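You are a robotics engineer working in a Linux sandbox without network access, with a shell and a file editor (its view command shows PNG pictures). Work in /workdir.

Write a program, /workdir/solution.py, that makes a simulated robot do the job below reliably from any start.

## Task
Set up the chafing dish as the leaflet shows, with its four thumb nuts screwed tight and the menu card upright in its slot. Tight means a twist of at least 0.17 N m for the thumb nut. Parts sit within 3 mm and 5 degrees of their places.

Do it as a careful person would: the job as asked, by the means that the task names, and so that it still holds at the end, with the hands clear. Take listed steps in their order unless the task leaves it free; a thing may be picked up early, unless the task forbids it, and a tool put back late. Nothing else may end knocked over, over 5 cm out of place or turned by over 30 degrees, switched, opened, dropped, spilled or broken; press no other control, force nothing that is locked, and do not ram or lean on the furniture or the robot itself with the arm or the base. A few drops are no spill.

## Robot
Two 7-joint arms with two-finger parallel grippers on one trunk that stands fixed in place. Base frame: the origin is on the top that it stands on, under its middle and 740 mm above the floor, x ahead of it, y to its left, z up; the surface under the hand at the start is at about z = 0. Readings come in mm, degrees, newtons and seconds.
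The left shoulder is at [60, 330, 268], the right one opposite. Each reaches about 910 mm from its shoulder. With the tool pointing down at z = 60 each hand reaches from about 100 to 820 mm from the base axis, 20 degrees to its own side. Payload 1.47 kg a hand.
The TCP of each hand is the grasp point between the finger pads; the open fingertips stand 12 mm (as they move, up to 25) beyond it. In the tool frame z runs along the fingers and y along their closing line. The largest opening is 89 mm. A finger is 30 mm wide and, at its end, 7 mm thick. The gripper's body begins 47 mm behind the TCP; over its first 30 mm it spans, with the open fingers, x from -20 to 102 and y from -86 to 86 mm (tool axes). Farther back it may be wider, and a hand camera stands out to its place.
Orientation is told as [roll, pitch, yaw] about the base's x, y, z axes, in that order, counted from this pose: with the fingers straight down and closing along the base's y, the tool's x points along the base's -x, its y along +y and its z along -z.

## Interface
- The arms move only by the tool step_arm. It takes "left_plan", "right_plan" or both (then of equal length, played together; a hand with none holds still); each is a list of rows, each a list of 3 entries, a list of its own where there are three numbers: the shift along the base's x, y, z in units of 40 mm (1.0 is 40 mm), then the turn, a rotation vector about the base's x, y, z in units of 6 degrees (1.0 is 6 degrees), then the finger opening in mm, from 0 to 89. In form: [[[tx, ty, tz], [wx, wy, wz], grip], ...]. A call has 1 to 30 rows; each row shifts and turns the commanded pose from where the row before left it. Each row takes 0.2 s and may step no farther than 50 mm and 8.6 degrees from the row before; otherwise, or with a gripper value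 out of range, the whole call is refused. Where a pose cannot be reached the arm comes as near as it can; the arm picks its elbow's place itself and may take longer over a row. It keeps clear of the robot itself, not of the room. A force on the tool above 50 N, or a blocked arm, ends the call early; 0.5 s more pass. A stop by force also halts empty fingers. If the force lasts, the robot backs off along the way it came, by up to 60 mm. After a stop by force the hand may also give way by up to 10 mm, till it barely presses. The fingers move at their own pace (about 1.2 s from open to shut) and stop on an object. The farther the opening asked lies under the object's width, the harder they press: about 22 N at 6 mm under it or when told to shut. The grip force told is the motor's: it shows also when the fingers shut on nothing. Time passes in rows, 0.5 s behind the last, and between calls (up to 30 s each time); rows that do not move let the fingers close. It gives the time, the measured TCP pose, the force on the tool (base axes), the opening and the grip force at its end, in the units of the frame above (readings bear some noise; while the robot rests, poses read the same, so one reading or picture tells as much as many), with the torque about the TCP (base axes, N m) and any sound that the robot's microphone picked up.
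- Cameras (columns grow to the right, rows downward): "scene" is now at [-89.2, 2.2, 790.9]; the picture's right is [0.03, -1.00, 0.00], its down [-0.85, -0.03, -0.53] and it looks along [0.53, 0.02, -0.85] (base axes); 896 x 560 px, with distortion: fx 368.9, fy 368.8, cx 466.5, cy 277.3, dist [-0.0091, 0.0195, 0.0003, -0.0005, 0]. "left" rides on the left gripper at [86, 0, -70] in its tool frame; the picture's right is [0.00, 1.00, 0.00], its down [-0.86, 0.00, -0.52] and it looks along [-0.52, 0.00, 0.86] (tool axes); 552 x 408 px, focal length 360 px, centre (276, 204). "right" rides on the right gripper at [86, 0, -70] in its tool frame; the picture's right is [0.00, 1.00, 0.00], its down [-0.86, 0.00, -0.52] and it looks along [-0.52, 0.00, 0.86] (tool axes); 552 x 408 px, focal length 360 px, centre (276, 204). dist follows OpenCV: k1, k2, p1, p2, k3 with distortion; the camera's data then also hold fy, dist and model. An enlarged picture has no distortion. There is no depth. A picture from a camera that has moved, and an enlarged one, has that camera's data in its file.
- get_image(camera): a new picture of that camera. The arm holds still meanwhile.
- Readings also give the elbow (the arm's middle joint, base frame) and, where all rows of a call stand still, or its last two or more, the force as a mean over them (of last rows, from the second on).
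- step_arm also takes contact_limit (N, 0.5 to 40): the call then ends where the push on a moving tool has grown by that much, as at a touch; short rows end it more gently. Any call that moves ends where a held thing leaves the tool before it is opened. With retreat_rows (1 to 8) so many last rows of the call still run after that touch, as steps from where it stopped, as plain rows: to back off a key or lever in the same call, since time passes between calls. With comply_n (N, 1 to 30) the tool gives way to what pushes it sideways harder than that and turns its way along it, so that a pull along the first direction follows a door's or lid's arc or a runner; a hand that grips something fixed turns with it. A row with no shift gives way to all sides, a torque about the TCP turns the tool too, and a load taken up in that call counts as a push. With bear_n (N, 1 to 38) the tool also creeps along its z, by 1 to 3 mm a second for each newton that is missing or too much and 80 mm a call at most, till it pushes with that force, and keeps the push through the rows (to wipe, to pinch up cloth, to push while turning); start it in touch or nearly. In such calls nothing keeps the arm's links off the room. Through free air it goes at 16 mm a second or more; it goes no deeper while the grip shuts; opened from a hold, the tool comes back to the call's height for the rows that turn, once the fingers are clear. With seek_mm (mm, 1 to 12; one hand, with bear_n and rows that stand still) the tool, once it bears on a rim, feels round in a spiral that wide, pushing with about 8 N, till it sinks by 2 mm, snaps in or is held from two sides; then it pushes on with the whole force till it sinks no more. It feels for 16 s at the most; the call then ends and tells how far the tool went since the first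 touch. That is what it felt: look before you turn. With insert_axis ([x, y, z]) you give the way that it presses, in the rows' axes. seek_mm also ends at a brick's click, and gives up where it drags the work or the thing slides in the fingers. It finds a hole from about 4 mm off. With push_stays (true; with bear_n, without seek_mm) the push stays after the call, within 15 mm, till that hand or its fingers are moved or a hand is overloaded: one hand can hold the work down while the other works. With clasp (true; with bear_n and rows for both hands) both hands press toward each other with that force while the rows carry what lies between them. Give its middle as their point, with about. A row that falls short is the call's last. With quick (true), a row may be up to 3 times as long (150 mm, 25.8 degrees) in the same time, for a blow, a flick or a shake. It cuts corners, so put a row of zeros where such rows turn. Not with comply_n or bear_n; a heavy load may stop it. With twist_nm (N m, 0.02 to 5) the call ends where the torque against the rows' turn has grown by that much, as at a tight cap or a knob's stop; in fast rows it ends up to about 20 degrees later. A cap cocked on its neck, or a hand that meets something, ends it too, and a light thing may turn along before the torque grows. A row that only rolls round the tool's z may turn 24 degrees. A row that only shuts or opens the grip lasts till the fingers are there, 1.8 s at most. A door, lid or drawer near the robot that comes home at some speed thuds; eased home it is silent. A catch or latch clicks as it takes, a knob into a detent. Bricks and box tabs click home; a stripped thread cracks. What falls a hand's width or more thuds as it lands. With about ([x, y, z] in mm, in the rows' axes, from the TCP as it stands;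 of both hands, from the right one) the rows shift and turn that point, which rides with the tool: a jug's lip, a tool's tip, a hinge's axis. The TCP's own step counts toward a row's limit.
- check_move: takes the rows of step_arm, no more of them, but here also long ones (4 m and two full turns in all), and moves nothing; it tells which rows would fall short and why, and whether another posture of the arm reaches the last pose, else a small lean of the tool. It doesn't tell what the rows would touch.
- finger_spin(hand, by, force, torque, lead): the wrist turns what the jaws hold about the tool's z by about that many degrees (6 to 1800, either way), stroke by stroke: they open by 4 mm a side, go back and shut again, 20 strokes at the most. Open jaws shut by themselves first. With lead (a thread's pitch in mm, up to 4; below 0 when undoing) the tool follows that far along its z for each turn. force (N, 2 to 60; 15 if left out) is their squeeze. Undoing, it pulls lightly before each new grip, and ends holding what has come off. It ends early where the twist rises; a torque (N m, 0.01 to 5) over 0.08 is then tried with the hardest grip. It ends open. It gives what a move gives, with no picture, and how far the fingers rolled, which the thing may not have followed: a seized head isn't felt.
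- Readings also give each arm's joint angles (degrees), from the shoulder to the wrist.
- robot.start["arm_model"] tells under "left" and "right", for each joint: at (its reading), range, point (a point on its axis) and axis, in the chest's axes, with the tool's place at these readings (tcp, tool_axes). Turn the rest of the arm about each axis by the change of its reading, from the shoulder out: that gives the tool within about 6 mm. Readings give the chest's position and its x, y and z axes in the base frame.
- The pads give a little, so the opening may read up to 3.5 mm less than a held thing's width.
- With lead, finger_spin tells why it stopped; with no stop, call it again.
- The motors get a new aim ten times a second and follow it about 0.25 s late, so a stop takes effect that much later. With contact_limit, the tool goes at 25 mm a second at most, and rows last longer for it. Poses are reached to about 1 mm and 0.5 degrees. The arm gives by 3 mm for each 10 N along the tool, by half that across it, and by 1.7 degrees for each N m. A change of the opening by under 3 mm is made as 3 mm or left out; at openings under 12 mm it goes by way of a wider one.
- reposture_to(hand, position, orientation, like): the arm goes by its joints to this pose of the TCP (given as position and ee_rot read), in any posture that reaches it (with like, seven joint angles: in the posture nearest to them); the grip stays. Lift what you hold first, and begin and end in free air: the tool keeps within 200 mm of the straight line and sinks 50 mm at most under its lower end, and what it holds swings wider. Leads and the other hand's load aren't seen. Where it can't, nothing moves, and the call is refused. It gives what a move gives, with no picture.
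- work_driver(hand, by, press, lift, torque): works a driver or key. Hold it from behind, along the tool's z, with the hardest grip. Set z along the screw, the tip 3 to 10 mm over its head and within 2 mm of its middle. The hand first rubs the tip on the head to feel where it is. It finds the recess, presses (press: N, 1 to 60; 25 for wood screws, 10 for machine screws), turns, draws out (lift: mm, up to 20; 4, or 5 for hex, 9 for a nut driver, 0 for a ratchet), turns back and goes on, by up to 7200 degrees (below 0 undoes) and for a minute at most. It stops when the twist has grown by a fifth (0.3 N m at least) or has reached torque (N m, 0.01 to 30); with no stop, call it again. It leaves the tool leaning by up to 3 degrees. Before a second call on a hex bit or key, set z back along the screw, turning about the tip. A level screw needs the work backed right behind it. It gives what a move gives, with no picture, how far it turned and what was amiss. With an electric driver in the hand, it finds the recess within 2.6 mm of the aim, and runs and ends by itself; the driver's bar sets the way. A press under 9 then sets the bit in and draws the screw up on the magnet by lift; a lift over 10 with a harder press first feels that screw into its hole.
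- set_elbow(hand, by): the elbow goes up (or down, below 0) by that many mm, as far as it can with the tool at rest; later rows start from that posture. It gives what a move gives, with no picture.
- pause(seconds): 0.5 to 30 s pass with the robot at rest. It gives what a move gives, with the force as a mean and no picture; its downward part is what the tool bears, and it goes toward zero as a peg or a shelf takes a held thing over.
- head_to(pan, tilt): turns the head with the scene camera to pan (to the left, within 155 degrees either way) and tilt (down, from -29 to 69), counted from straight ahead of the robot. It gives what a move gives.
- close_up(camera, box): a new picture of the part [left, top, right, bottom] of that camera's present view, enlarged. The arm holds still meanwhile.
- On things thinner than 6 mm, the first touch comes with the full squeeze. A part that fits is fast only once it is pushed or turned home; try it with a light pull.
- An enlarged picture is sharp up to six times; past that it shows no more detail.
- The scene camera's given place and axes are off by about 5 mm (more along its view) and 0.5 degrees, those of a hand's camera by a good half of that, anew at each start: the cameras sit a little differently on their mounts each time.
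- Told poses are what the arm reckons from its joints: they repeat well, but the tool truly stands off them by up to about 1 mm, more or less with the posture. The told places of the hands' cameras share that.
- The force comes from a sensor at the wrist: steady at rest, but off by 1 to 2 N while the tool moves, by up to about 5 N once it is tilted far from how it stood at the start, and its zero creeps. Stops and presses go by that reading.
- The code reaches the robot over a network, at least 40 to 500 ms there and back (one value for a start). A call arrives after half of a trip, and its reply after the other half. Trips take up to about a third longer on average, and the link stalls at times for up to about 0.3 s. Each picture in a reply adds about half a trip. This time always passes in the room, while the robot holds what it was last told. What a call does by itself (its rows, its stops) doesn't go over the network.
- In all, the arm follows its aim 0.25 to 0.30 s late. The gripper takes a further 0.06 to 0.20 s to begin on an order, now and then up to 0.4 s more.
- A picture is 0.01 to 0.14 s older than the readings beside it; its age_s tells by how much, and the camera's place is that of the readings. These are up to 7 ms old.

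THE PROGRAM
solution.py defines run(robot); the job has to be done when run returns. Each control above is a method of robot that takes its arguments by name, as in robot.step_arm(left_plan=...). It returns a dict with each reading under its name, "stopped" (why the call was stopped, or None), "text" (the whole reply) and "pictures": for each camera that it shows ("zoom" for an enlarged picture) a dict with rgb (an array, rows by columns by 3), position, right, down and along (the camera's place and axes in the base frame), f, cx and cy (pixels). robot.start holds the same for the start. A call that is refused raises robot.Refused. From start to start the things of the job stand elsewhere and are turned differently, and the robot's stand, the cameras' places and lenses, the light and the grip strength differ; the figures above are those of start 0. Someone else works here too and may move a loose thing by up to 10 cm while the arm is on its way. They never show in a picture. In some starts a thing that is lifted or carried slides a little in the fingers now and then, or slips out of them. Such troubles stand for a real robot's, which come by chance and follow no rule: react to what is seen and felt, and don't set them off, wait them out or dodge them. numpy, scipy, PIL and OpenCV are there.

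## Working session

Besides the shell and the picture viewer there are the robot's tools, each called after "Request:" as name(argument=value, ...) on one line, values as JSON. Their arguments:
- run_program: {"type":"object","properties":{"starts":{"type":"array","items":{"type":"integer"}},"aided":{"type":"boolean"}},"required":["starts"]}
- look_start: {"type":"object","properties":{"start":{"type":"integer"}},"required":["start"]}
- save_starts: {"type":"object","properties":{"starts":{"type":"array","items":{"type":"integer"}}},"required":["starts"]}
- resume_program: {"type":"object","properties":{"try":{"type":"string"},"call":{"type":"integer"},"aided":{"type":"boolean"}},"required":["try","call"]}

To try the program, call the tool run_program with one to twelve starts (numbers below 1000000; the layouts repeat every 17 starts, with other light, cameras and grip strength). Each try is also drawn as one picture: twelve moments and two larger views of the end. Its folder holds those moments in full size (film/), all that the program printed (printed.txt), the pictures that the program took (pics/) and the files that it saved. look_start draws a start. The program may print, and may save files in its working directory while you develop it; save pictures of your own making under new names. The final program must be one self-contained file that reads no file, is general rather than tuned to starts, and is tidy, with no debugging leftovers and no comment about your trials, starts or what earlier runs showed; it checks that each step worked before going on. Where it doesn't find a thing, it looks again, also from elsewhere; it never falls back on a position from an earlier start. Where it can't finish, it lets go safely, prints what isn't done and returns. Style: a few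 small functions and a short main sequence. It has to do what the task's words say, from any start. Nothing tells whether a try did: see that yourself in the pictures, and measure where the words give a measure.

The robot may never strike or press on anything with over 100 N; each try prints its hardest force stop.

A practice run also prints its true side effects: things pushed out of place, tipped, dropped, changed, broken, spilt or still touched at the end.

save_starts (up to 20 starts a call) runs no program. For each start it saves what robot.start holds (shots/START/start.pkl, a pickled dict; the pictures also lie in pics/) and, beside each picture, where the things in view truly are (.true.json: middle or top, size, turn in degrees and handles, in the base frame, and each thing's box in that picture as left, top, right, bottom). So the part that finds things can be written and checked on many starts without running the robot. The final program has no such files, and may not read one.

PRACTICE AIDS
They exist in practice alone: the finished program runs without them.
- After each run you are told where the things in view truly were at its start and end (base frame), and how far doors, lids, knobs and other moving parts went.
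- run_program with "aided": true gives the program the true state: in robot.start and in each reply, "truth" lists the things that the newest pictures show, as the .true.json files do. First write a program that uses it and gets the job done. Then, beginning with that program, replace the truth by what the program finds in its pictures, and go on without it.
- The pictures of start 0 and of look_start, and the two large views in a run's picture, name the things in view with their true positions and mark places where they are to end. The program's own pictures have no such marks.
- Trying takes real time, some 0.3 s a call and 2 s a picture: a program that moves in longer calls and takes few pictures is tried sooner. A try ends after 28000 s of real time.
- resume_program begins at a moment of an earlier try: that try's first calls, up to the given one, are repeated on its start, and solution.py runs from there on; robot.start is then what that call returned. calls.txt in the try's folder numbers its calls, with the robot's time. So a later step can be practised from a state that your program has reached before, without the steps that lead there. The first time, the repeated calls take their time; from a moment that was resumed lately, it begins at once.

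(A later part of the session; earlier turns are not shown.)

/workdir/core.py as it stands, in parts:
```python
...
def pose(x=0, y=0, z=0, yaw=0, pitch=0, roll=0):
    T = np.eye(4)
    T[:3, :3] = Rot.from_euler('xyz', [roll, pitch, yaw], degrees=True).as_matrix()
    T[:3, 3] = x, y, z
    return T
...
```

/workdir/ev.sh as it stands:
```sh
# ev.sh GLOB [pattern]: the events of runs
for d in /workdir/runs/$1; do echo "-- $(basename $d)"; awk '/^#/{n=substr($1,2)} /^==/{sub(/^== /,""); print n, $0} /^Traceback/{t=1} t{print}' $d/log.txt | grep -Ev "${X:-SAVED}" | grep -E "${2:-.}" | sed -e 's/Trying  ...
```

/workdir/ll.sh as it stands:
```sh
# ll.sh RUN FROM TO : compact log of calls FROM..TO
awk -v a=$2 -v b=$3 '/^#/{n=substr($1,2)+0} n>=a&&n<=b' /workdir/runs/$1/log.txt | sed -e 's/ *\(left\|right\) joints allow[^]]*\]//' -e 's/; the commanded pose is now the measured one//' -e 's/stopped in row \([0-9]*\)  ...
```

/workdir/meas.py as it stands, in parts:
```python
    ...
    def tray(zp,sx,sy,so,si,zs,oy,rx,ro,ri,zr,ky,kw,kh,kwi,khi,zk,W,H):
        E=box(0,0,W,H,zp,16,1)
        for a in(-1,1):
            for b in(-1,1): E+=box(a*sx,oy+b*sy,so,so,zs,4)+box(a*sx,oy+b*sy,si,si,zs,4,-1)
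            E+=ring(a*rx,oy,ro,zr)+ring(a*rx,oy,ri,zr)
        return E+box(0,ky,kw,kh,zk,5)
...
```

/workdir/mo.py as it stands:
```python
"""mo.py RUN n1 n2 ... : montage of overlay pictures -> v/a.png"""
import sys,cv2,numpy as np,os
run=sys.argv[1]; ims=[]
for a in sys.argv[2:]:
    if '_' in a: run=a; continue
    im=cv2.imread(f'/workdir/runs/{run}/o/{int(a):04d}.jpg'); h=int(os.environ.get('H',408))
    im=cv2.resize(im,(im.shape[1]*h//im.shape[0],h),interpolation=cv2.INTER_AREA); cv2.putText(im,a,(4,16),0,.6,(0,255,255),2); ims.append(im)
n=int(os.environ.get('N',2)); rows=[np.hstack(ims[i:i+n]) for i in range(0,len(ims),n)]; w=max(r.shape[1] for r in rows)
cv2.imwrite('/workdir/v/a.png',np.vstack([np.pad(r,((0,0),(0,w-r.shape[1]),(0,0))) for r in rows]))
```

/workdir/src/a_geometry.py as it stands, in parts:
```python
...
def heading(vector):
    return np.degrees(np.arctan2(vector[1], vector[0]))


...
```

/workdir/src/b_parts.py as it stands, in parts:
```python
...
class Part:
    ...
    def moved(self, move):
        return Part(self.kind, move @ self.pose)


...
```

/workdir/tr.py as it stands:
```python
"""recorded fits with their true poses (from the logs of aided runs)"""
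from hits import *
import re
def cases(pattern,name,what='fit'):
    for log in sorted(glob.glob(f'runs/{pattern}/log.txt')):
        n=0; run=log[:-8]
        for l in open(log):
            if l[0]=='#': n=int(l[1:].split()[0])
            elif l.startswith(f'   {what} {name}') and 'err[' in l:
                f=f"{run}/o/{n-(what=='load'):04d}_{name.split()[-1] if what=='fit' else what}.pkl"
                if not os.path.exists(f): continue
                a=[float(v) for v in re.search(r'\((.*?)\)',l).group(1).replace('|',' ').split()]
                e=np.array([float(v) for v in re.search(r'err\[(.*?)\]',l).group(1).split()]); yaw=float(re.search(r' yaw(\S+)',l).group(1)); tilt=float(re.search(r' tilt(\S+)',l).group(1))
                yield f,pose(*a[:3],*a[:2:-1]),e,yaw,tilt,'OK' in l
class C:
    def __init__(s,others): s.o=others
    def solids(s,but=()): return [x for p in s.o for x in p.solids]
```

```bash
cd /workdir && W=190 sh ll.sh 027_start18 316 344 | grep -v '^#[0-9]* pic [a-z]*$' ; W=190 sh ll.sh 027_start18 362 389 | grep -v '^#[0-9]* pic [a-z]*$'
```

```text
#316 r=4x[ 3.1 0.2 -78.7 0. 0.1 0.2] g56  -> t501.9 [690.6 -383.4 46.2] [0.0 0.2 179.9] F [0.4 -0.1 0.4] gap 55.1 0.1
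 fit pan frame 1 OK q0.81 n93 (688.8 -251.0 -0.0|-0.0 -0.0 90.1) d [-1.04 0.07 -0. ] [0. 0. 0.01] err[-2.2 0. -0. ] yaw0.1 tilt0
#318 r=2x[ -1.6 0.2 -21.8 0. 0.2 0.2] g56 contact_limit=6  -> t503.9 [688.8 -383.4 24.0] [0.0 -0.4 -179.6] F [0.2 0.7 0.5] gap 55.1 0.1
#319 r=1x[0 0 0 0 0 0] g0  -> t505.2 [688.8 -383.6 24.1] [0.0 -0.4 -179.7] F [-0.2 0.1 1.5] gap 41.1 25.5
 fit pan frame 1 OK q0.79 n73 (692.4 -251.4 -0.0|-0.0 0.0 90.1) d [ 3.56 -0.42 -0.03] [-0.01 -0. 0.03] err[ 1.4 -0.4 -0. ] yaw0.1 tilt0
#321 r=3x[ 0. 0. 35. 0. 0. 0.] g0 contact_limit=30  -> t507.7 [688.3 -383.6 59.2] [0.1 -0.4 -179.6] F [0.5 0.2 -3.3] gap 40.7 25.3
#322 rep right [-15 47 0 69 29 78 -17]  -> t509.4 [679.6 -382.9 107.4] [-30.1 -8.9 174.1] F [0.7 0.0 -3.3] gap 41.1 25.1
#323 rep right [-25 53 0 54 58 103 -28]  -> t510.9 [688.2 -384.2 242.0] [-65.4 1.5 179.5] F [0.8 0.3 -3.4] gap 41.4 24.2
#324 rep right [16 8 0 123 81 61 -36]  -> t513.2 [515.9 -19.8 242.1] [-64.8 1.8 178.5] F [0.7 0.2 -3.3] gap 41.1 25.5
#325 rep right [23 12 2 111 40 63 -1]  -> t515.0 [477.6 -2.6 209.5] [-34.4 -10.8 -171.5] F [0.4 0.3 -3.2] gap 41.1 24.7
#326 rep right [34 16 0 98 0 66 35]  -> t516.7 [515.6 -19.4 216.7] [-0.1 -0.4 179.2] F [0.5 0.2 -3.2] gap 41.4 24.6
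 fit burner tray 7 OK q0.75 n113 (522.3 112.3 0.0|0.0 0.0 88.9) d [0.43 0.08 0. ] [ 0. 0. -0.1] err[1.3 1.1 0. ] yaw-0.1 tilt0
 load pan frame OK q0.76 n76 q0.79 n274 (519.9 111.7 183.5|0.2 3.9 89.4) d [-1.8 -1.1 -9.3] [-4. 0.3 0.3] err[-0.1 0.1 2.5] yaw0.4 tilt4 vs4
#330 r=3x[ 1.3 -1.3 -41.5 3.9 -0.3 -0.4] g0 contact_limit=8  -> t520.2 [517.4 -21.7 175.9] [-3.9 -0.3 178.8] F [0.8 0.4 -3.3] gap 41.4 25.0
 fit burner tray 7 OK q0.71 n102 (522.0 112.1 0.0|0.0 0.0 88.9) d [-0.34 -0.15 0. ] [ 0. -0. -0.06] err[1. 0.9 0. ] yaw-0.1 tilt0
 load pan frame OK q0.71 n76 q0.77 n268 (521.9 111.7 150.5|0.1 0.1 89.1) d [-0.9 0.4 -1. ] [-0. -0. 0.2] err[-0.1 -0.3 2.5] yaw0.1 tilt1 vs0
#334 r=1x[ -0.4 0.4 -12.7 0.1 -0.1 -0.2] g0 contact_limit=8  -> t522.8 [516.9 -20.9 162.4] [-4.1 0.0 178.6] F [0.8 0.3 -3.2] gap 41.4 24.6
#335 r=1x[ 0.1 -0.2 0. 0. 0.1 -0. ] g0  -> t523.7 [516.6 -20.8 162.6] [-4.0 0.0 178.6] F [0.5 0.1 -3.2] gap 41.4 25.1
#336 r=1x[ 0.2 -0.3 0. -0. 0.1 -0. ] g0  -> t524.8 [516.6 -20.8 162.5] [-4.0 0.0 178.6] F [0.3 0.3 -3.2] gap 41.4 25.0
#337 r=1x[ 0.2 -0.3 0. -0. 0.1 -0. ] g0  -> t526.5 [516.7 -21.1 163.3] [-4.2 -0.6 178.6] F [0.5 0.5 -3.2] gap 41.4 24.7
#338 r=1x[ 0.2 -0.1 0.2 -0.1 -0.2 -0. ] g0  -> t528.2 [517.1 -22.1 163.1] [-3.9 -0.1 178.5] F [0.4 0.3 -3.3] gap 41.4 24.9
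#339 r=11x[ 0. 0. -31.7 0. 0. 0. ] g0 contact_limit=6  -> t531.0 [517.4 -21.9 140.3] [-4.1 0.1 178.6] F [0.9 -0.1 0.1] gap 40.7 24.8 STOP10 touch; the commanded pose now lies on the row's li
#340 r=1x[0 0 0 0 0 0] g50  -> t532.1 [517.5 -21.9 140.3] [-4.1 -0.4 178.6] F [0.5 0.2 0.7] gap 49.6 0.0
#341 r=4x[-0. -1.8 24.9 0. 0. 0. ] g50  -> t533.7 [517.5 -22.9 165.4] [-4.1 -0.4 178.6] F [0.7 0.1 0.3] gap 49.6 0.1
#342 r=4x[ 0. 0. 75. 0. 0. 0.] g50  -> t535.2 [516.9 -23.7 240.0] [-4.1 -0.4 178.6] F [0.8 0.6 0.1] gap 49.6 0.1
 fit burner tray 7 OK q0.71 n219 (522.2 112.0 0.0|0.0 0.0 88.9) d [ 0.26 -0.09 -0. ] [-0. -0. 0.07] err[1.2 0.8 0. ] yaw-0.1 tilt0
 fit pan frame 1 FAIL q0.38 n422 (523.5 110.4 112.3|0.1 0.2 88.5) d [ 1.22 -1.66 0.33] [-0.16 0.11 -0.39] err[ 0.5 -0.6 -10.7] yaw-0.5 tilt4
== PRINT Trying again: the pan frame is not where it should be
 fit pan frame 1 OK q0.69 n95 (525.5 110.9 124.8|0.8 4.3 -91.6) d [ 2.66 -0.49 -0. ] [ 0. 0. -0.3] err[ 2.4 -0.5 1.8] yaw-0.6 tilt4
#363 r=3x[ 2.1 3. -52.4 -0.1 0.3 -0.3] g56 contact_limit=6  -> t578.3 [521.8 -22.7 129.9] [-4.3 0.5 178.6] F [0.5 0.0 0.5] gap 55.5 0.0
#364 r=1x[0 0 0 0 0 0] g0  -> t580.4 [521.8 -22.5 130.2] [-4.0 0.5 178.6] F [0.7 0.3 0.4] gap 40.7 24.8
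 fit pan frame 1 OK q0.87 n60 (524.6 110.6 123.2|0.2 4.0 -91.4) d [-0.95 -0.35 -1.58] [-0.21 0.58 0.27] err[ 1.5 -0.8 0.2] yaw-0.4 tilt4
#366 r=3x[ 0. 0. 35. 0. 0. 0.] g0 contact_limit=30  -> t582.9 [521.1 -22.5 164.7] [-3.9 0.4 178.6] F [0.4 0.7 -3.3] gap 40.7 24.3
#367 rep right [34 14 0 99 0 67 35]  -> t584.2 [511.4 -26.5 233.6] [-0.1 0.2 179.0] F [0.4 0.1 -3.2] gap 40.7 24.4
#368 rep right [34 17 0 99 0 64 35]  -> t585.2 [520.3 -20.5 209.7] [0.0 0.4 179.0] F [0.2 0.3 -3.0] gap 40.7 24.2
 fit burner tray 7 OK q0.75 n101 (522.1 112.1 0.0|0.0 0.0 88.9) d [-0.16 0.05 0. ] [0. 0. 0.] err[1.1 0.9 0. ] yaw-0.1 tilt0
 load pan frame OK q0.78 n60 q0.77 n276 (520.7 111.8 190.7|-0.1 -0.5 -90.6) d [-1.5 0. -2.8] [-0.5 0.2 0.4] err[ 0.7 -0.1 1.7] yaw0.4 tilt1 vs1
#372 r=3x[ 0.3 0.1 -40.9 0.5 -0.1 -0.5] g0 contact_limit=8  -> t588.8 [520.1 -20.2 168.4] [-0.4 0.4 178.4] F [0.7 0.0 -3.2] gap 40.7 24.8
 fit burner tray 7 OK q0.62 n89 (521.7 112.2 0.0|0.0 0.0 88.9) d [-0.4 0.13 0. ] [0. 0. 0.01] err[0.7 1. 0. ] yaw-0.1 tilt0
 load pan frame OK q0.78 n60 q0.77 n266 (521.9 112.1 151.4|0.0 -0.1 -91.2) d [ 0.1 -0.1 1.1] [ 0.1 -0.1 -0. ] err[-0.1 -0.9 1.4] yaw0.8 tilt1 vs0
#376 r=1x[ 0.1 0.1 -13.6 0.1 0. 0.1] g0 contact_limit=8  -> t591.1 [520.7 -20.1 154.3] [-0.4 0.4 178.4] F [0.7 0.0 -3.1] gap 40.7 25.3
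#377 r=1x[-0.3 0. 0. -0. -0. 0.1] g0  -> t592.1 [520.6 -20.6 154.7] [-0.4 0.4 178.4] F [0.4 0.0 -3.2] gap 40.7 24.4
#378 r=1x[-0.2 0.3 0. -0. -0. 0.1] g0  -> t593.0 [520.5 -20.0 154.4] [-0.6 0.4 178.9] F [0.6 0.2 -3.1] gap 40.7 24.6
#379 r=1x[-0.2 -0.1 0. 0. 0. -0.2] g0  -> t593.9 [519.5 -20.1 155.0] [-0.6 0.4 178.9] F [0.5 0.1 -3.2] gap 40.7 24.4
#380 r=1x[ 0.4 -0. 0. 0. 0. -0.2] g0  -> t595.0 [520.0 -19.7 154.5] [-0.4 0.3 178.5] F [0.5 0.3 -3.4] gap 40.7 24.8
#381 r=11x[ 0. 0. -31.5 0. 0. 0. ] g0 contact_limit=6  -> t597.4 [520.1 -19.8 137.0] [-1.5 0.4 178.3] F [0.5 -0.1 -0.6] gap 40.7 24.9 STOP8 touch; the commanded pose now lies on the row's li
#382 r=6x[ 0. 0. -16.6 0. 0. 0. ] g0 contact_limit=6  -> t598.9 [520.8 -19.2 136.1] [-0.8 0.9 178.5] F [0.3 0.0 -0.4] gap 40.7 24.4 STOP4 touch; the commanded pose now lies on the row's line
#383 r=10x[0 0 0 0 0 0] g0 bear_n=8 seek_mm=3 insert_axis=[0 0 -1]  -> t616.2 [520.6 -19.1 131.2] [-1.2 1.1 177.4] F [-0.1 -1.6 6.8] gap 41.1 24.9 the right tool went since the first touch: 
#384 r=4x[ 0. 0. -10.1 0. 0. 0. ] g0 contact_limit=6  -> t617.7 [519.9 -19.2 128.7] [-0.8 1.1 177.0] F [-0.5 -0.9 0.8] gap 41.4 24.9 STOP4 touch; the commanded pose now lies on the row's lin
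#385 r=1x[0 0 0 0 0 0] g50  -> t618.8 [519.2 -20.1 128.5] [-0.8 0.6 176.0] F [0.5 0.0 0.4] gap 50.7 0.1
#386 r=4x[-0. -0.3 25. 0. 0. 0. ] g50  -> t620.3 [519.2 -20.9 153.2] [-0.8 0.6 176.0] F [0.6 0.1 0.3] gap 50.7 0.2
#387 r=4x[ 0. 0. 75. 0. 0. 0.] g50  -> t621.9 [519.1 -20.3 228.1] [-0.7 0.5 176.1] F [0.6 0.2 0.1] gap 50.7 0.0
 fit burner tray 7 OK q0.66 n226 (522.1 112.1 0.0|0.0 0.0 88.9) d [ 0.44 -0.13 0. ] [ 0. -0. -0.03] err[1.1 0.9 0. ] yaw-0.1 tilt0
 fit pan frame 1 FAIL q0.39 n420 (524.1 111.5 112.1|-0.1 -0.1 -91.5) d [ 1.95 -0.58 0.08] [-0.12 0.06 -0.4 ] err[ 1.1 -0.5 -10.9] yaw0.5 tilt4
== PRINT Trying again: the pan frame is not where it should be
```

```bash
cd /workdir && export OMP_NUM_THREADS=1 && cat > t2.py <<'E'
from tr import *
for f,T,e,yaw,tilt,ok in cases('02[4-7]*','pan frame','load'):
    d=rec(f); tray=[p for p in d['others'] if p.kind is TRAY][0]; stand=[tray]+[p for p in d['others'] if p.base is tray]
    if T[2,3]>165: continue
    frame=Part(FRAME,T); sol=[s for p in d['others'] if p not in stand for s in p.solids]+[(a,h+2) for a,h in frame.solids]
    hand,head=d['pics']; out=[]
    def rel(m,P0): M=inv(tray.pose)@m@tray.pose; return np.r_[M[:2,3],heading(M[:3,0])*2.4].round(1)
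    a=dev._fit(stand,[head],NEAR,solids=sol,reach=3); b=dev._fit([p for p in stand if p.kind is LEG],[head],NEAR,axes=tray.pose,solids=sol,reach=3)
    c=dev._fit([p for p in stand if p.kind is LEG],[hand],NEAR,axes=tray.pose,solids=sol,reach=2)
    s2=C(d['others']).solids()
    g=dev._fit([frame],[hand],NEAR,solids=s2,reach=2); h=dev._fit([frame],[head],NEAR,solids=s2,reach=2)
    print(f[5:-9],'stand/head',rel(a.move,0),f'{a.quality:.2f} {a.count}','legs/head',rel(b.move,0),f'{b.quality:.2f} {b.count}','frame/hand',rel(g.move,0),'frame/head',rel(h.move,0),'ez',e[2])
E
python t2.py; X='SAVED|PLAN ' W=100 sh ev.sh '02[5-7]*' 'PRINT.*frame'
```

```text
026_start56/o/0247 stand/head [0.7 0.4 0.5] 0.64 306 legs/head [0.6 0.9 1.1] 0.68 108 frame/hand [ 0.2 -1.3 -1.1] frame/head [ 0.2 -0.   0. ] ez 2.0
026_start57/o/0259 stand/head [ 1.1 -1.  -0.7] 0.76 112 legs/head [ 1.1 -1.3 -0.5] 0.70 87 frame/hand [-0.1  0.  -0.3] frame/head [ 0.2 -0.5 -0.7] ez -0.2
027_start18/o/0332 stand/head [-1.1 -0.5  1.1] 0.57 254 legs/head [-1.8  1.1  1.2] 0.66 102 frame/hand [ 0.4 -1.9 -0.5] frame/head [0.  0.1 0. ] ez 2.5
027_start18/o/0374 stand/head [-1.1 -0.8  0.9] 0.58 258 legs/head [-1.8  1.   1.2] 0.68 106 frame/hand [ 0.1 -1.3 -0.8] frame/head [-0.1 -0.  -0. ] ez 1.4
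027_start18/o/0416 stand/head [-0.8 -0.3  1.1] 0.56 255 legs/head [-1.8  1.8  1.5] 0.64 102 frame/hand [-0.1 -1.8 -0.1] frame/head [-0.4  0.   0.1] ez 2.4
027_start71/o/0250 stand/head [-0.1  0.9 -0.2] 0.82 81 legs/head [ 0.   1.  -0.2] 0.68 60 frame/hand [-0.2  0.1 -0.4] frame/head [-0.9 -0.7  0.8] ez 2.0
027_start74/o/0288 stand/head [ 2.  -0.9 -0. ] 0.85 114 legs/head [ 1.9 -0.9 -0.2] 0.78 75 frame/hand [-0.5 -0.1  0.3] frame/head [-0.2 -1.4  0. ] ez 1.7
027_start75/o/0262 stand/head [ 1.3 -0.4 -0.6] 0.84 95 legs/head [ 2.   0.2 -0.6] 0.77 49 frame/hand [-0.  -0.4  0.4] frame/head [ 0.2 -0.4  0.6] ez -0.3
-- 025_start35
-- 025_start40
298 PRINT the pan frame has slipped
396 PRINT no pan frame can be brought to its place
397 PRINT no pan frame can be brought to its place
398 PRINT no pan frame can be brought to its place
399 PRINT no pan frame can be brought to its place
400 PRINT no pan frame can be brought to its place
-- 025_start41
238 PRINT the pan frame has slipped
-- 025_start47
-- 026_start18
-- 026_start56
-- 026_start57
-- 026_start58
243 PRINT the pan frame has slipped
275 PRINT the pan frame can't be found
306 PRINT the pan frame can't be found
337 PRINT the pan frame can't be found
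368 PRINT the pan frame can't be found
399 PRINT the pan frame can't be found
430 PRINT the pan frame can't be found
-- 027_start18
344 PRINT the pan frame is not where it should be
389 PRINT the pan frame is not where it should be
-- 027_start71
-- 027_start74
-- 027_start75
```

```bash
cd /workdir && export OMP_NUM_THREADS=1 && cat > t2.py <<'E'
from tr import *
for f,T,e,yaw,tilt,ok in cases('02[4-7]*','pan frame','load'):
    d=rec(f); tray=[p for p in d['others'] if p.kind is TRAY][0]; stand=[tray]+[p for p in d['others'] if p.base is tray]
    if T[2,3]>165: continue
    frame=Part(FRAME,T); sol=[s for p in d['others'] if p not in stand for s in p.solids]+[(a,h+2) for a,h in frame.solids]
    hand,head=d['pics']; out=[]
    def rel(m): M=inv(tray.pose)@m@tray.pose; return np.r_[M[:2,3],heading(M[:3,0])*2.4].round(1)
    p0=head.pose.copy()
    a=dev._fit(stand,[head],FIXED,solids=sol,reach=3,mount_spread=[4,4,5,.3,.3,.3])
    s2=C(d['others']).solids()
    j=dev._fit([frame],[hand,head],[1.5,.3,5,3,6,2],d['k']['axes'],s2,4); new=frame.moved(j.move)
    g=dev._fit([new],[hand],NEAR,solids=s2,reach=2); h=dev._fit([new],[head],NEAR,solids=s2,reach=2)
    c=dev._fit([p for p in stand if p.kind is LEG],[hand],NEAR,axes=tray.pose,solids=sol,reach=2)
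    print(f[5:-9],f'{a.quality:.2f} {a.count}',(head.pose-p0)[:3,3].round(1),f'joint {j.quality:.2f}',(tray.pose[:3,:3].T@(new.pose-T)[:3,3]).round(1),'/hand',rel(g.move),'/head',rel(h.move),'e',(e+(new.pose-T)[:3,3]).round(1),'legs/hand',rel(c.move),c.count)
E
python t2.py; N=2 H=420 python mo.py 027_start18 332 333 027_start71 250 251
```

```text
026_start56/o/0247 0.67 304 [ 0.   3.  -1.5] joint 0.84 [-0.2 -0.9 -0.9] /hand [ 0.1 -0.4 -0.6] /head [-0. -0.  0.] e [ 0.6 -0.6  1.1] legs/hand [-0. -0.  0.] 0
026_start57/o/0259 0.74 114 [-2.1 -3.4  3. ] joint 0.84 [-0.2  0.6  1.7] /hand [-0.  -0.   0.3] /head [-0.  -0.  -0.1] e [0.3 0.6 1.5] legs/hand [-0. -0.  0.] 2
027_start18/o/0332 0.65 257 [ 1.6  2.  -4.7] joint 0.72 [ 0.3  0.5 -0.9] /hand [ 0.1  0.  -0. ] /head [ 1.2 -0.  -0. ] e [-0.6  0.   1.6] legs/hand [0. 0. 0.] 0
027_start18/o/0374 0.63 259 [ 1.6  1.7 -5.9] joint 0.73 [ 0.2  1.6 -0.1] /hand [-0.1 -2.8  0.1] /head [ 1.2  0.  -0.1] e [-1.7 -0.7  1.3] legs/hand [0. 0. 0.] 0
027_start18/o/0416 0.57 258 [-1.8  1.2 -2.6] joint 0.76 [-0.   0.3 -0.3] /hand [-0.1 -2.3  0.1] /head [ 0.1  0.  -0. ] e [-0.6 -0.1  2.1] legs/hand [ 0.  0. -0.] 0
027_start71/o/0250 0.77 84 [-0.1  0.4  1.5] joint 0.73 [ 0.7 -0.5 -1.5] /hand [-1.1  0.3 -0.2] /head [-0.2 -0.7  0.6] e [-0.6  2.3  0.5] legs/hand [ 0.  0. -0.] 0
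027_start74/o/0288 0.87 102 [-0.5 -1.3  0.2] joint 0.76 [0.2 0.4 1.2] /hand [ 0.5  0.2 -0.3] /head [-0.4  0.5 -0.4] e [-1.6  0.6  2.9] legs/hand [0. 0. 0.] 0
027_start75/o/0262 0.87 88 [-0.5 -2.   2. ] joint 0.76 [ 0.4 -0.3 -1.2] /hand [-0.1  0.1 -1.3] /head [-0.5 -0.1  0.2] e [ 0.6  1.5 -1.5] legs/hand [-0. -0. -0.] 0
```

View /workdir/v/a.png

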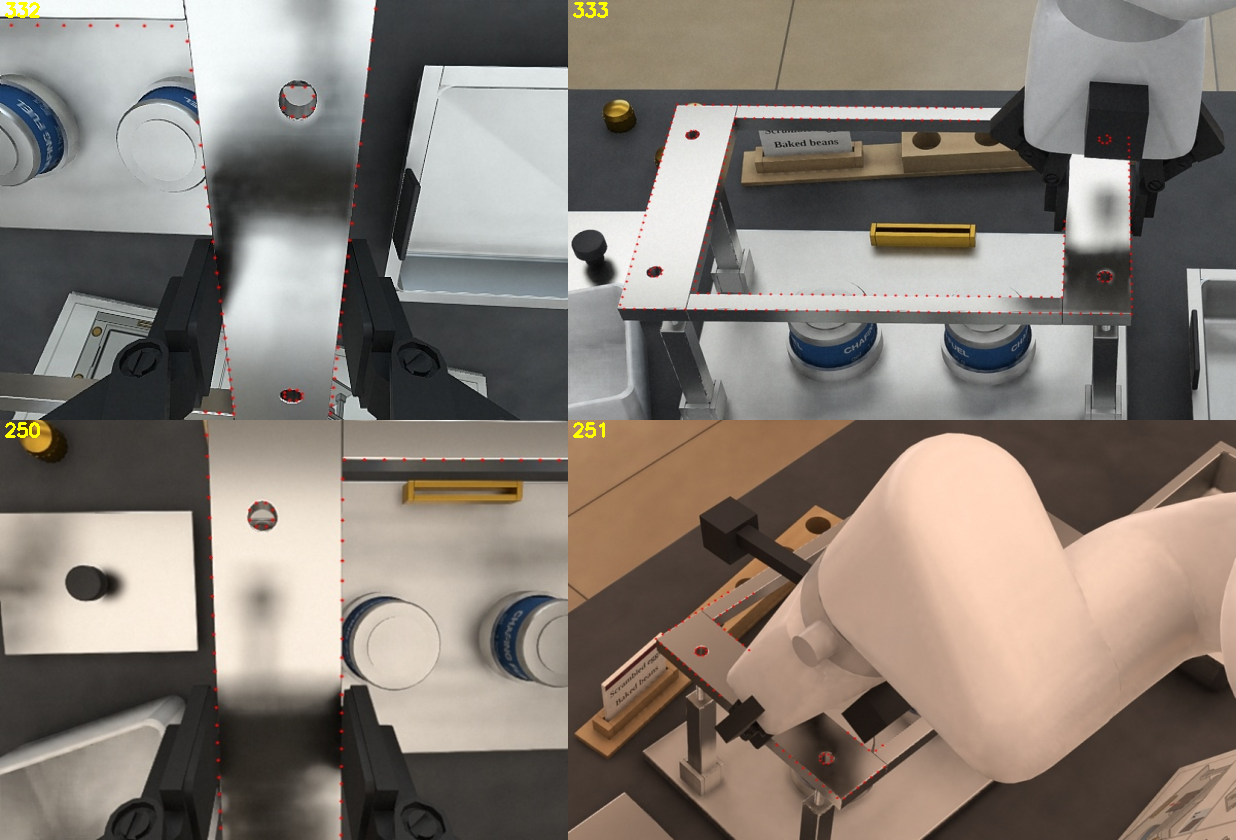

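```bash
cd /workdir && W=175 sh ll.sh 027_start71 488 560 | grep -v '^#[0-9]* pic [a-z]*$' | sed -e 's/; the commanded.*//' -e 's/ gap [0-9.]* [0-9.]*//'
```

```text
 fit menu card 1 OK q0.86 n58 (548.2 70.2 5.0|0.0 0.0 140.9) d [-0.51 -2.45 0. ] [-0. 0. -0.18] err[-0.8 -0.8 -0.5] yaw-0.1 tilt0
#489 l=4x[ -0.4 -2.6 -77.6 0. -0.3 -0.2] g18  -> t653.2 [548.0 70.3 94.3] [-0.2 0.1 141.1] F [0.0 0.0 -0.1]
 fit menu card 1 OK q0.71 n70 (549.0 70.4 5.0|0.0 0.0 140.8) d [ 0.75 0.19 -0. ] [-0. 0. -0.14] err[-0. -0.6 -0.5] yaw-0.2 tilt0
#491 l=2x[ 1. 0.1 -21.7 -0.1 0.2 -0.3] g18 contact_limit=6  -> t654.9 [548.7 70.4 72.7] [-0.2 0.1 140.6] F [0.1 0.0 0.0]
#492 l=1x[0 0 0 0 0 0] g0  -> t656.3 [549.7 70.3 72.8] [-0.2 0.1 140.6] F [0.1 0.0 0.0]
 fit menu card 1 OK q0.71 n70 (548.8 70.3 5.0|0.1 -0.0 140.4) d [-0.17 -0.1 0. ] [-0.05 0.04 -0.41] err[-0.2 -0.7 -0.5] yaw-0.6 tilt0
#494 l=3x[ 0. 0. 35. 0. 0. 0.] g0 contact_limit=30  -> t658.5 [549.5 70.5 108.5] [-0.2 0.2 140.6] F [0.2 -0.1 -0.3]
#495 rep left [26 50 0 52 18 85 -25]  -> t660.5 [614.8 -26.5 177.4] [19.1 0.1 131.6] F [0.5 -0.1 -0.5]
#496 rep left [26 53 0 52 18 82 -25]  -> t662.1 [622.4 -28.7 146.3] [18.6 -0.1 132.3] F [0.5 0.0 0.0]
 fit burner tray 13 OK q0.91 n114 (514.1 -125.5 0.0|0.0 -0.0 132.2) d [-1.44 -0.94 0. ] [ 0. -0. -0.05] err[-1.8 -0.1 0. ] yaw0.2 tilt0
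 load menu card OK q0.92 n70 q0.50 n47 (605.1 -43.2 82.3|18.8 -0.1 132.0) d [-0.1 -0.1 0. ] [ 0. -0.1 -0. ] err[-0.3 -0.3 0.4] yaw0.0 tilt19 vs19
#500 l=3x[-16.3 -14.4 -39.6 -0.2 0.1 0.1] g0 contact_limit=8  -> t665.0 [606.3 -42.6 106.7] [18.9 0.3 132.8] F [0.5 0.1 -0.1]
 fit burner tray 13 FAIL q0.44 n71 (514.6 -125.2 0.0|0.0 -0.0 132.1) d [ 0.5 0.32 -0. ] [-0. 0. -0.05] err[-1.3 0.2 0. ] yaw0.1 tilt0
 fit burner tray 13 FAIL q0.44 n71 (514.9 -125.5 0.0|0.0 -0.0 132.1) d [ 0.82 0.03 -0. ] [-0. 0. -0.05] err[-1. -0.1 0. ] yaw0.1 tilt0
#502 l=6x[0 0 0 0 0 0] g0  -> t668.0 [606.0 -42.5 105.5] [18.9 0.3 132.8] F [0.7 -0.1 0.0]
== PRINT Trying again: the burner tray is not where it should be
#503 l=6x[ 0. 0. 42. 0. 0. 0.] g0  -> t669.8 [606.3 -42.6 147.4] [18.9 0.3 132.8] F [0.6 -0.1 -0.3]
 detect burner tray [ 384. 644. -256. 4.] []
 detect burner tray [ 384. 644. -256. 4.] ['(512.0 -123.7 0.0|0.0 0.0 -47.7)']
#506 rep left [27 38 2 58 17 91 -23]  -> t676.4 [567.8 -27.9 271.9] [19.0 1.2 129.1] F [1.1 -0.2 -0.2]
#507 rep left [64 34 0 65 -19 88 22]  -> t678.2 [396.9 -180.7 268.6] [-19.9 1.0 136.2] F [-0.2 0.0 -0.4]
#508 rep left [64 46 0 65 -19 76 22]  -> t679.3 [406.7 -220.4 146.0] [-19.4 0.4 132.4] F [-0.1 -0.1 -0.6]
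 fit burner tray 13 OK q0.45 n115 (513.7 -122.9 0.0|-0.0 0.0 -47.6) d [1.7 0.82 0. ] [-0. 0. 0.13] err[-18.4 -12.3 0. ] yaw-179.6 tilt0
 load menu card OK q0.93 n70 q0.22 n48 (422.4 -205.5 81.7|-19.2 0.2 132.2) d [-0. -0. -0.] [ 0. -0. -0.] err[-0.3 -0.6 -0.3] yaw-0.8 tilt19 vs19
#512 l=3x[ 17.3 14.7 -38.8 0. 0.3 0.2] g0 contact_limit=8  -> t682.2 [423.9 -205.4 106.6] [-19.0 0.0 132.5] F [-0.2 -0.2 -0.5]
 fit burner tray 13 FAIL q0.30 n70 (514.1 -122.5 0.0|-0.0 0.0 -47.6) d [0.39 0.35 0. ] [-0. 0. 0.03] err[-18. -11.9 0. ] yaw-179.6 tilt0
 fit burner tray 13 FAIL q0.36 n67 (514.9 -119.0 0.0|-0.0 0.0 -48.1) d [1.11 3.84 0. ] [-0. 0. -0.48] err[-17.3 -8.4 0. ] yaw179.9 tilt0
#514 l=6x[0 0 0 0 0 0] g0  -> t684.4 [423.8 -205.7 107.0] [-19.0 0.0 132.5] F [-0.3 -0.1 -0.5]
== PRINT Trying again: the burner tray is not where it should be
#515 l=6x[ 0. 0. 42.6 0. 0. 0. ] g0  -> t686.2 [424.4 -206.0 150.2] [-19.0 0.0 132.5] F [-0.3 0.1 -0.5]
 detect burner tray [ 384. 644. -253. 7.] ['(515.3 -127.3 0.0|0.0 0.0 131.9)']
#518 rep left [62 32 0 67 -19 87 21]  -> t689.5 [412.9 -166.5 272.5] [-19.6 1.2 136.3] F [-0.1 -0.1 -0.3]
#519 rep left [27 42 0 51 18 95 -24]  -> t691.4 [583.8 -17.7 272.6] [19.0 0.8 128.7] F [0.7 -0.2 -0.1]
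#520 rep left [27 54 0 51 18 83 -24]  -> t692.6 [623.0 -32.0 145.9] [18.9 -0.2 132.0] F [0.4 0.3 0.0]
 fit burner tray 13 FAIL q0.44 n118 (515.8 -126.3 0.0|-0.0 0.0 132.0) d [0.46 0.91 0. ] [-0. -0. 0.02] err[-0.1 -1. 0. ] yaw-0.0 tilt0
 fit burner tray 13 OK q0.77 n123 (519.0 -126.3 -0.0|-0.0 -0.0 132.5) d [ 3.68 0.93 -0. ] [0. 0. 0.6] err[ 3.1 -0.9 -0. ] yaw0.5 tilt0
 load menu card OK q0.82 n70 q0.41 n41 (605.4 -46.5 82.0|19.2 -0.2 131.7) d [ 0.1 0.1 -0. ] [-0. 0. 0.] err[-0.8 -0.5 1. ] yaw-0.3 tilt19 vs19
#524 l=3x[-11.4 -10.9 -39.1 -0.1 -0.3 0.8] g0 contact_limit=8  -> t695.6 [610.8 -42.8 106.2] [18.5 0.1 133.0] F [0.7 -0.1 0.1]
 fit burner tray 13 OK q0.63 n75 (517.3 -128.5 0.0|-0.0 -0.0 132.1) d [-1.65 -2.12 0. ] [ 0. -0. -0.42] err[ 1.5 -3.1 0. ] yaw0.1 tilt0
 load menu card OK q0.95 n70 q0.12 n14 (594.0 -57.5 42.1|18.8 0.1 132.8) d [ 0. 0. -0.] [-0. 0. 0.] err[-0.5 -0.4 0.2] yaw-0.2 tilt19 vs19
#528 l=1x[ -0.4 -3. -12.4 -0.1 0.2 -0.6] g0 contact_limit=8  -> t697.4 [611.0 -45.3 93.5] [18.5 0.2 132.5] F [0.6 -0.1 -0.3]
#529 l=1x[-0.5 -0.2 0. 0. 0. 0. ] g0  -> t698.2 [611.1 -45.2 93.6] [18.5 0.2 132.5] F [0.5 -0.1 -0.3]
#530 l=1x[-0.5 -0.3 0. 0. 0. 0. ] g0  -> t699.1 [609.9 -46.4 93.7] [18.5 0.2 132.5] F [0.6 -0.2 -0.1]
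#531 l=1x[0.1 0.4 0. 0. 0. 0. ] g0  -> t699.9 [610.1 -45.3 93.5] [18.5 0.2 132.5] F [0.6 -0.1 -0.2]
#532 l=1x[ 0. -0.2 0. 0. 0. 0. ] g0  -> t700.7 [610.1 -45.4 93.4] [18.5 0.2 132.5] F [0.6 -0.1 -0.1]
#533 l=5x[ 0. 0. -13.7 0. 0. 0. ] g0 contact_limit=3  -> t702.1 [610.1 -45.2 88.7] [18.5 0.2 132.6] F [0.9 -0.1 0.5] STOP4 touch
#534 l=5x[1.5 1.3 0. 0. 0. 0. ] g0 bear_n=3 insert_axis=[0 0 -1]  -> t703.8 [611.2 -44.9 88.2] [18.8 0.5 132.4] F [0.3 -1.1 2.1]
#535 l=1x[0 0 0 0 0 0] g13  -> t705.3 [611.5 -44.1 87.2] [18.8 0.5 132.4] F [0.6 -0.1 0.0]
#536 l=4x[ 6. 5.4 23.7 0. 0. 0. ] g13  -> t706.7 [617.6 -38.6 110.7] [18.8 0.5 132.4] F [0.4 -0.1 -0.3]
#537 l=4x[ 0. 0. 75. 0. 0. 0.] g50  -> t708.2 [616.9 -38.0 184.9] [18.8 0.0 132.5] F [0.4 -0.1 -0.8]
#538 rep left [33 45 0 65 0 70 75]  -> t710.9 [622.4 -33.4 145.7] [0.0 0.1 -138.1] F [0.2 0.0 -0.1]
#539 l=1x[0 0 0 0 0 0] g20  -> t712.3 [622.3 -33.5 145.6] [0.0 0.0 -138.1] F [0.1 -0.1 0.0]
 fit burner tray 13 OK q0.68 n131 (515.8 -126.8 0.0|-0.0 -0.0 131.9) d [-1.51 1.64 0. ] [-0. -0. -0.26] err[ 0. -1.5 0. ] yaw-0.1 tilt0
#541 l=4x[ -1.1 1.1 -60.6 0. -0. -0. ] g20 contact_limit=4  -> t715.7 [620.7 -32.4 83.9] [-0.1 0.0 -138.1] F [0.2 -0.2 0.0]
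#542 l=15x[-15.6 -14. -0. 0. 0. 0. ] g20 contact_limit=3  -> t719.3 [606.0 -46.4 84.3] [0.0 0.0 -138.1] F [0.2 -0.1 -0.2]
#543 l=1x[3.7 3.3 0. 0. 0. 0. ] g20  -> t720.1 [609.8 -41.9 84.4] [-0.1 0.0 -138.1] F [0.1 -0.1 -0.1]
#544 l=2x[ 0. 0. 25. 0. 0. 0.] g20  -> t721.1 [609.3 -42.8 109.3] [0.0 0.0 -138.1] F [0.3 0.0 0.0]
#545 l=1x[-13.4 -12. -0. 0. 0. 0. ] g20  -> t722.0 [596.9 -54.4 109.0] [0.0 0.1 -138.0] F [0.3 -0.1 -0.1]
#546 l=11x[ 0. 0. -22. 0. 0. 0.] g20 contact_limit=4  -> t724.1 [597.1 -55.3 101.4] [0.0 0.0 -138.1] F [0.0 0.1 1.0] STOP8 touch
#547 l=1x[0 0 0 0 0 0] g29  -> t725.3 [596.4 -54.0 102.4] [0.0 0.0 -138.1] F [-0.5 0.4 2.4]
#548 l=4x[ 0. 0. 25. 0. 0. 0.] g29  -> t726.7 [596.5 -54.7 126.8] [0.0 0.0 -138.1] F [-0.1 0.0 -0.2]
#549 l=4x[ 0. 0. 75. 0. 0. 0.] g50  -> t728.1 [596.3 -54.3 201.1] [-0.1 0.0 -138.1] F [0.4 -0.1 -0.3]
 fit burner tray 13 OK q0.65 n359 (515.7 -125.9 0.0|-0.0 -0.0 132.1) d [-0.15 0.92 -0. ] [-0. 0. 0.22] err[-0.2 -0.5 0. ] yaw0.1 tilt0
 fit menu card 1 OK q0.51 n58 (592.2 -57.8 12.0|0.0 -0.0 134.0) d [ 0.78 -0.23 0.01] [0.02 0.02 1.93] err[ 1.2 -0.8 -5.5] yaw2.0 tilt10
== DONE menu card call 551 t 728.1
#552 rep left [26 -16 -45 105 -11 85 0]  -> t731.7 [442.3 522.2 369.9] [0.1 1.5 -162.6] F [0.3 -0.1 -0.2]
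```

```bash
cd /workdir && export OMP_NUM_THREADS=1 && N=3 python hits.py 027_start71/o/0497_tray 027_start71/o/0501_tray 027_start71/o/0521_tray 027_start71/o/0525_tray 027_start71/o/0540_tray 027_start71/o/0551_card
```

```text
027_start71/o/0497_tray q0.92 119/127 (514.1 -125.4 0.0|0.0 -0.0 132.0) [-1.43 -0.8   0.  ] [ 0.   -0.   -0.19]
027_start71/o/0501_tray q0.60 59/72 (514.7 -125.3 0.0|0.0 -0.0 132.3) [ 0.63  0.27 -0.  ] [-0.    0.    0.09]
027_start71/o/0521_tray q0.76 97/126 (519.0 -126.3 -0.0|-0.0 -0.0 132.5) [ 3.66  0.96 -0.  ] [0.   0.   0.59]
027_start71/o/0525_tray q0.62 51/79 (517.3 -128.4 0.0|-0.0 -0.0 132.1) [-1.64 -2.11  0.  ] [ 0.   -0.   -0.44]
027_start71/o/0540_tray q0.68 92/131 (515.8 -126.8 0.0|-0.0 -0.0 131.9) [-1.51  1.64  0.  ] [-0.   -0.   -0.26]
027_start71/o/0551_card q0.51 31/58 0/0 (592.2 -57.8 12.0|0.0 -0.0 134.0) [ 0.78 -0.23  0.01] [0.02 0.02 1.93]
```

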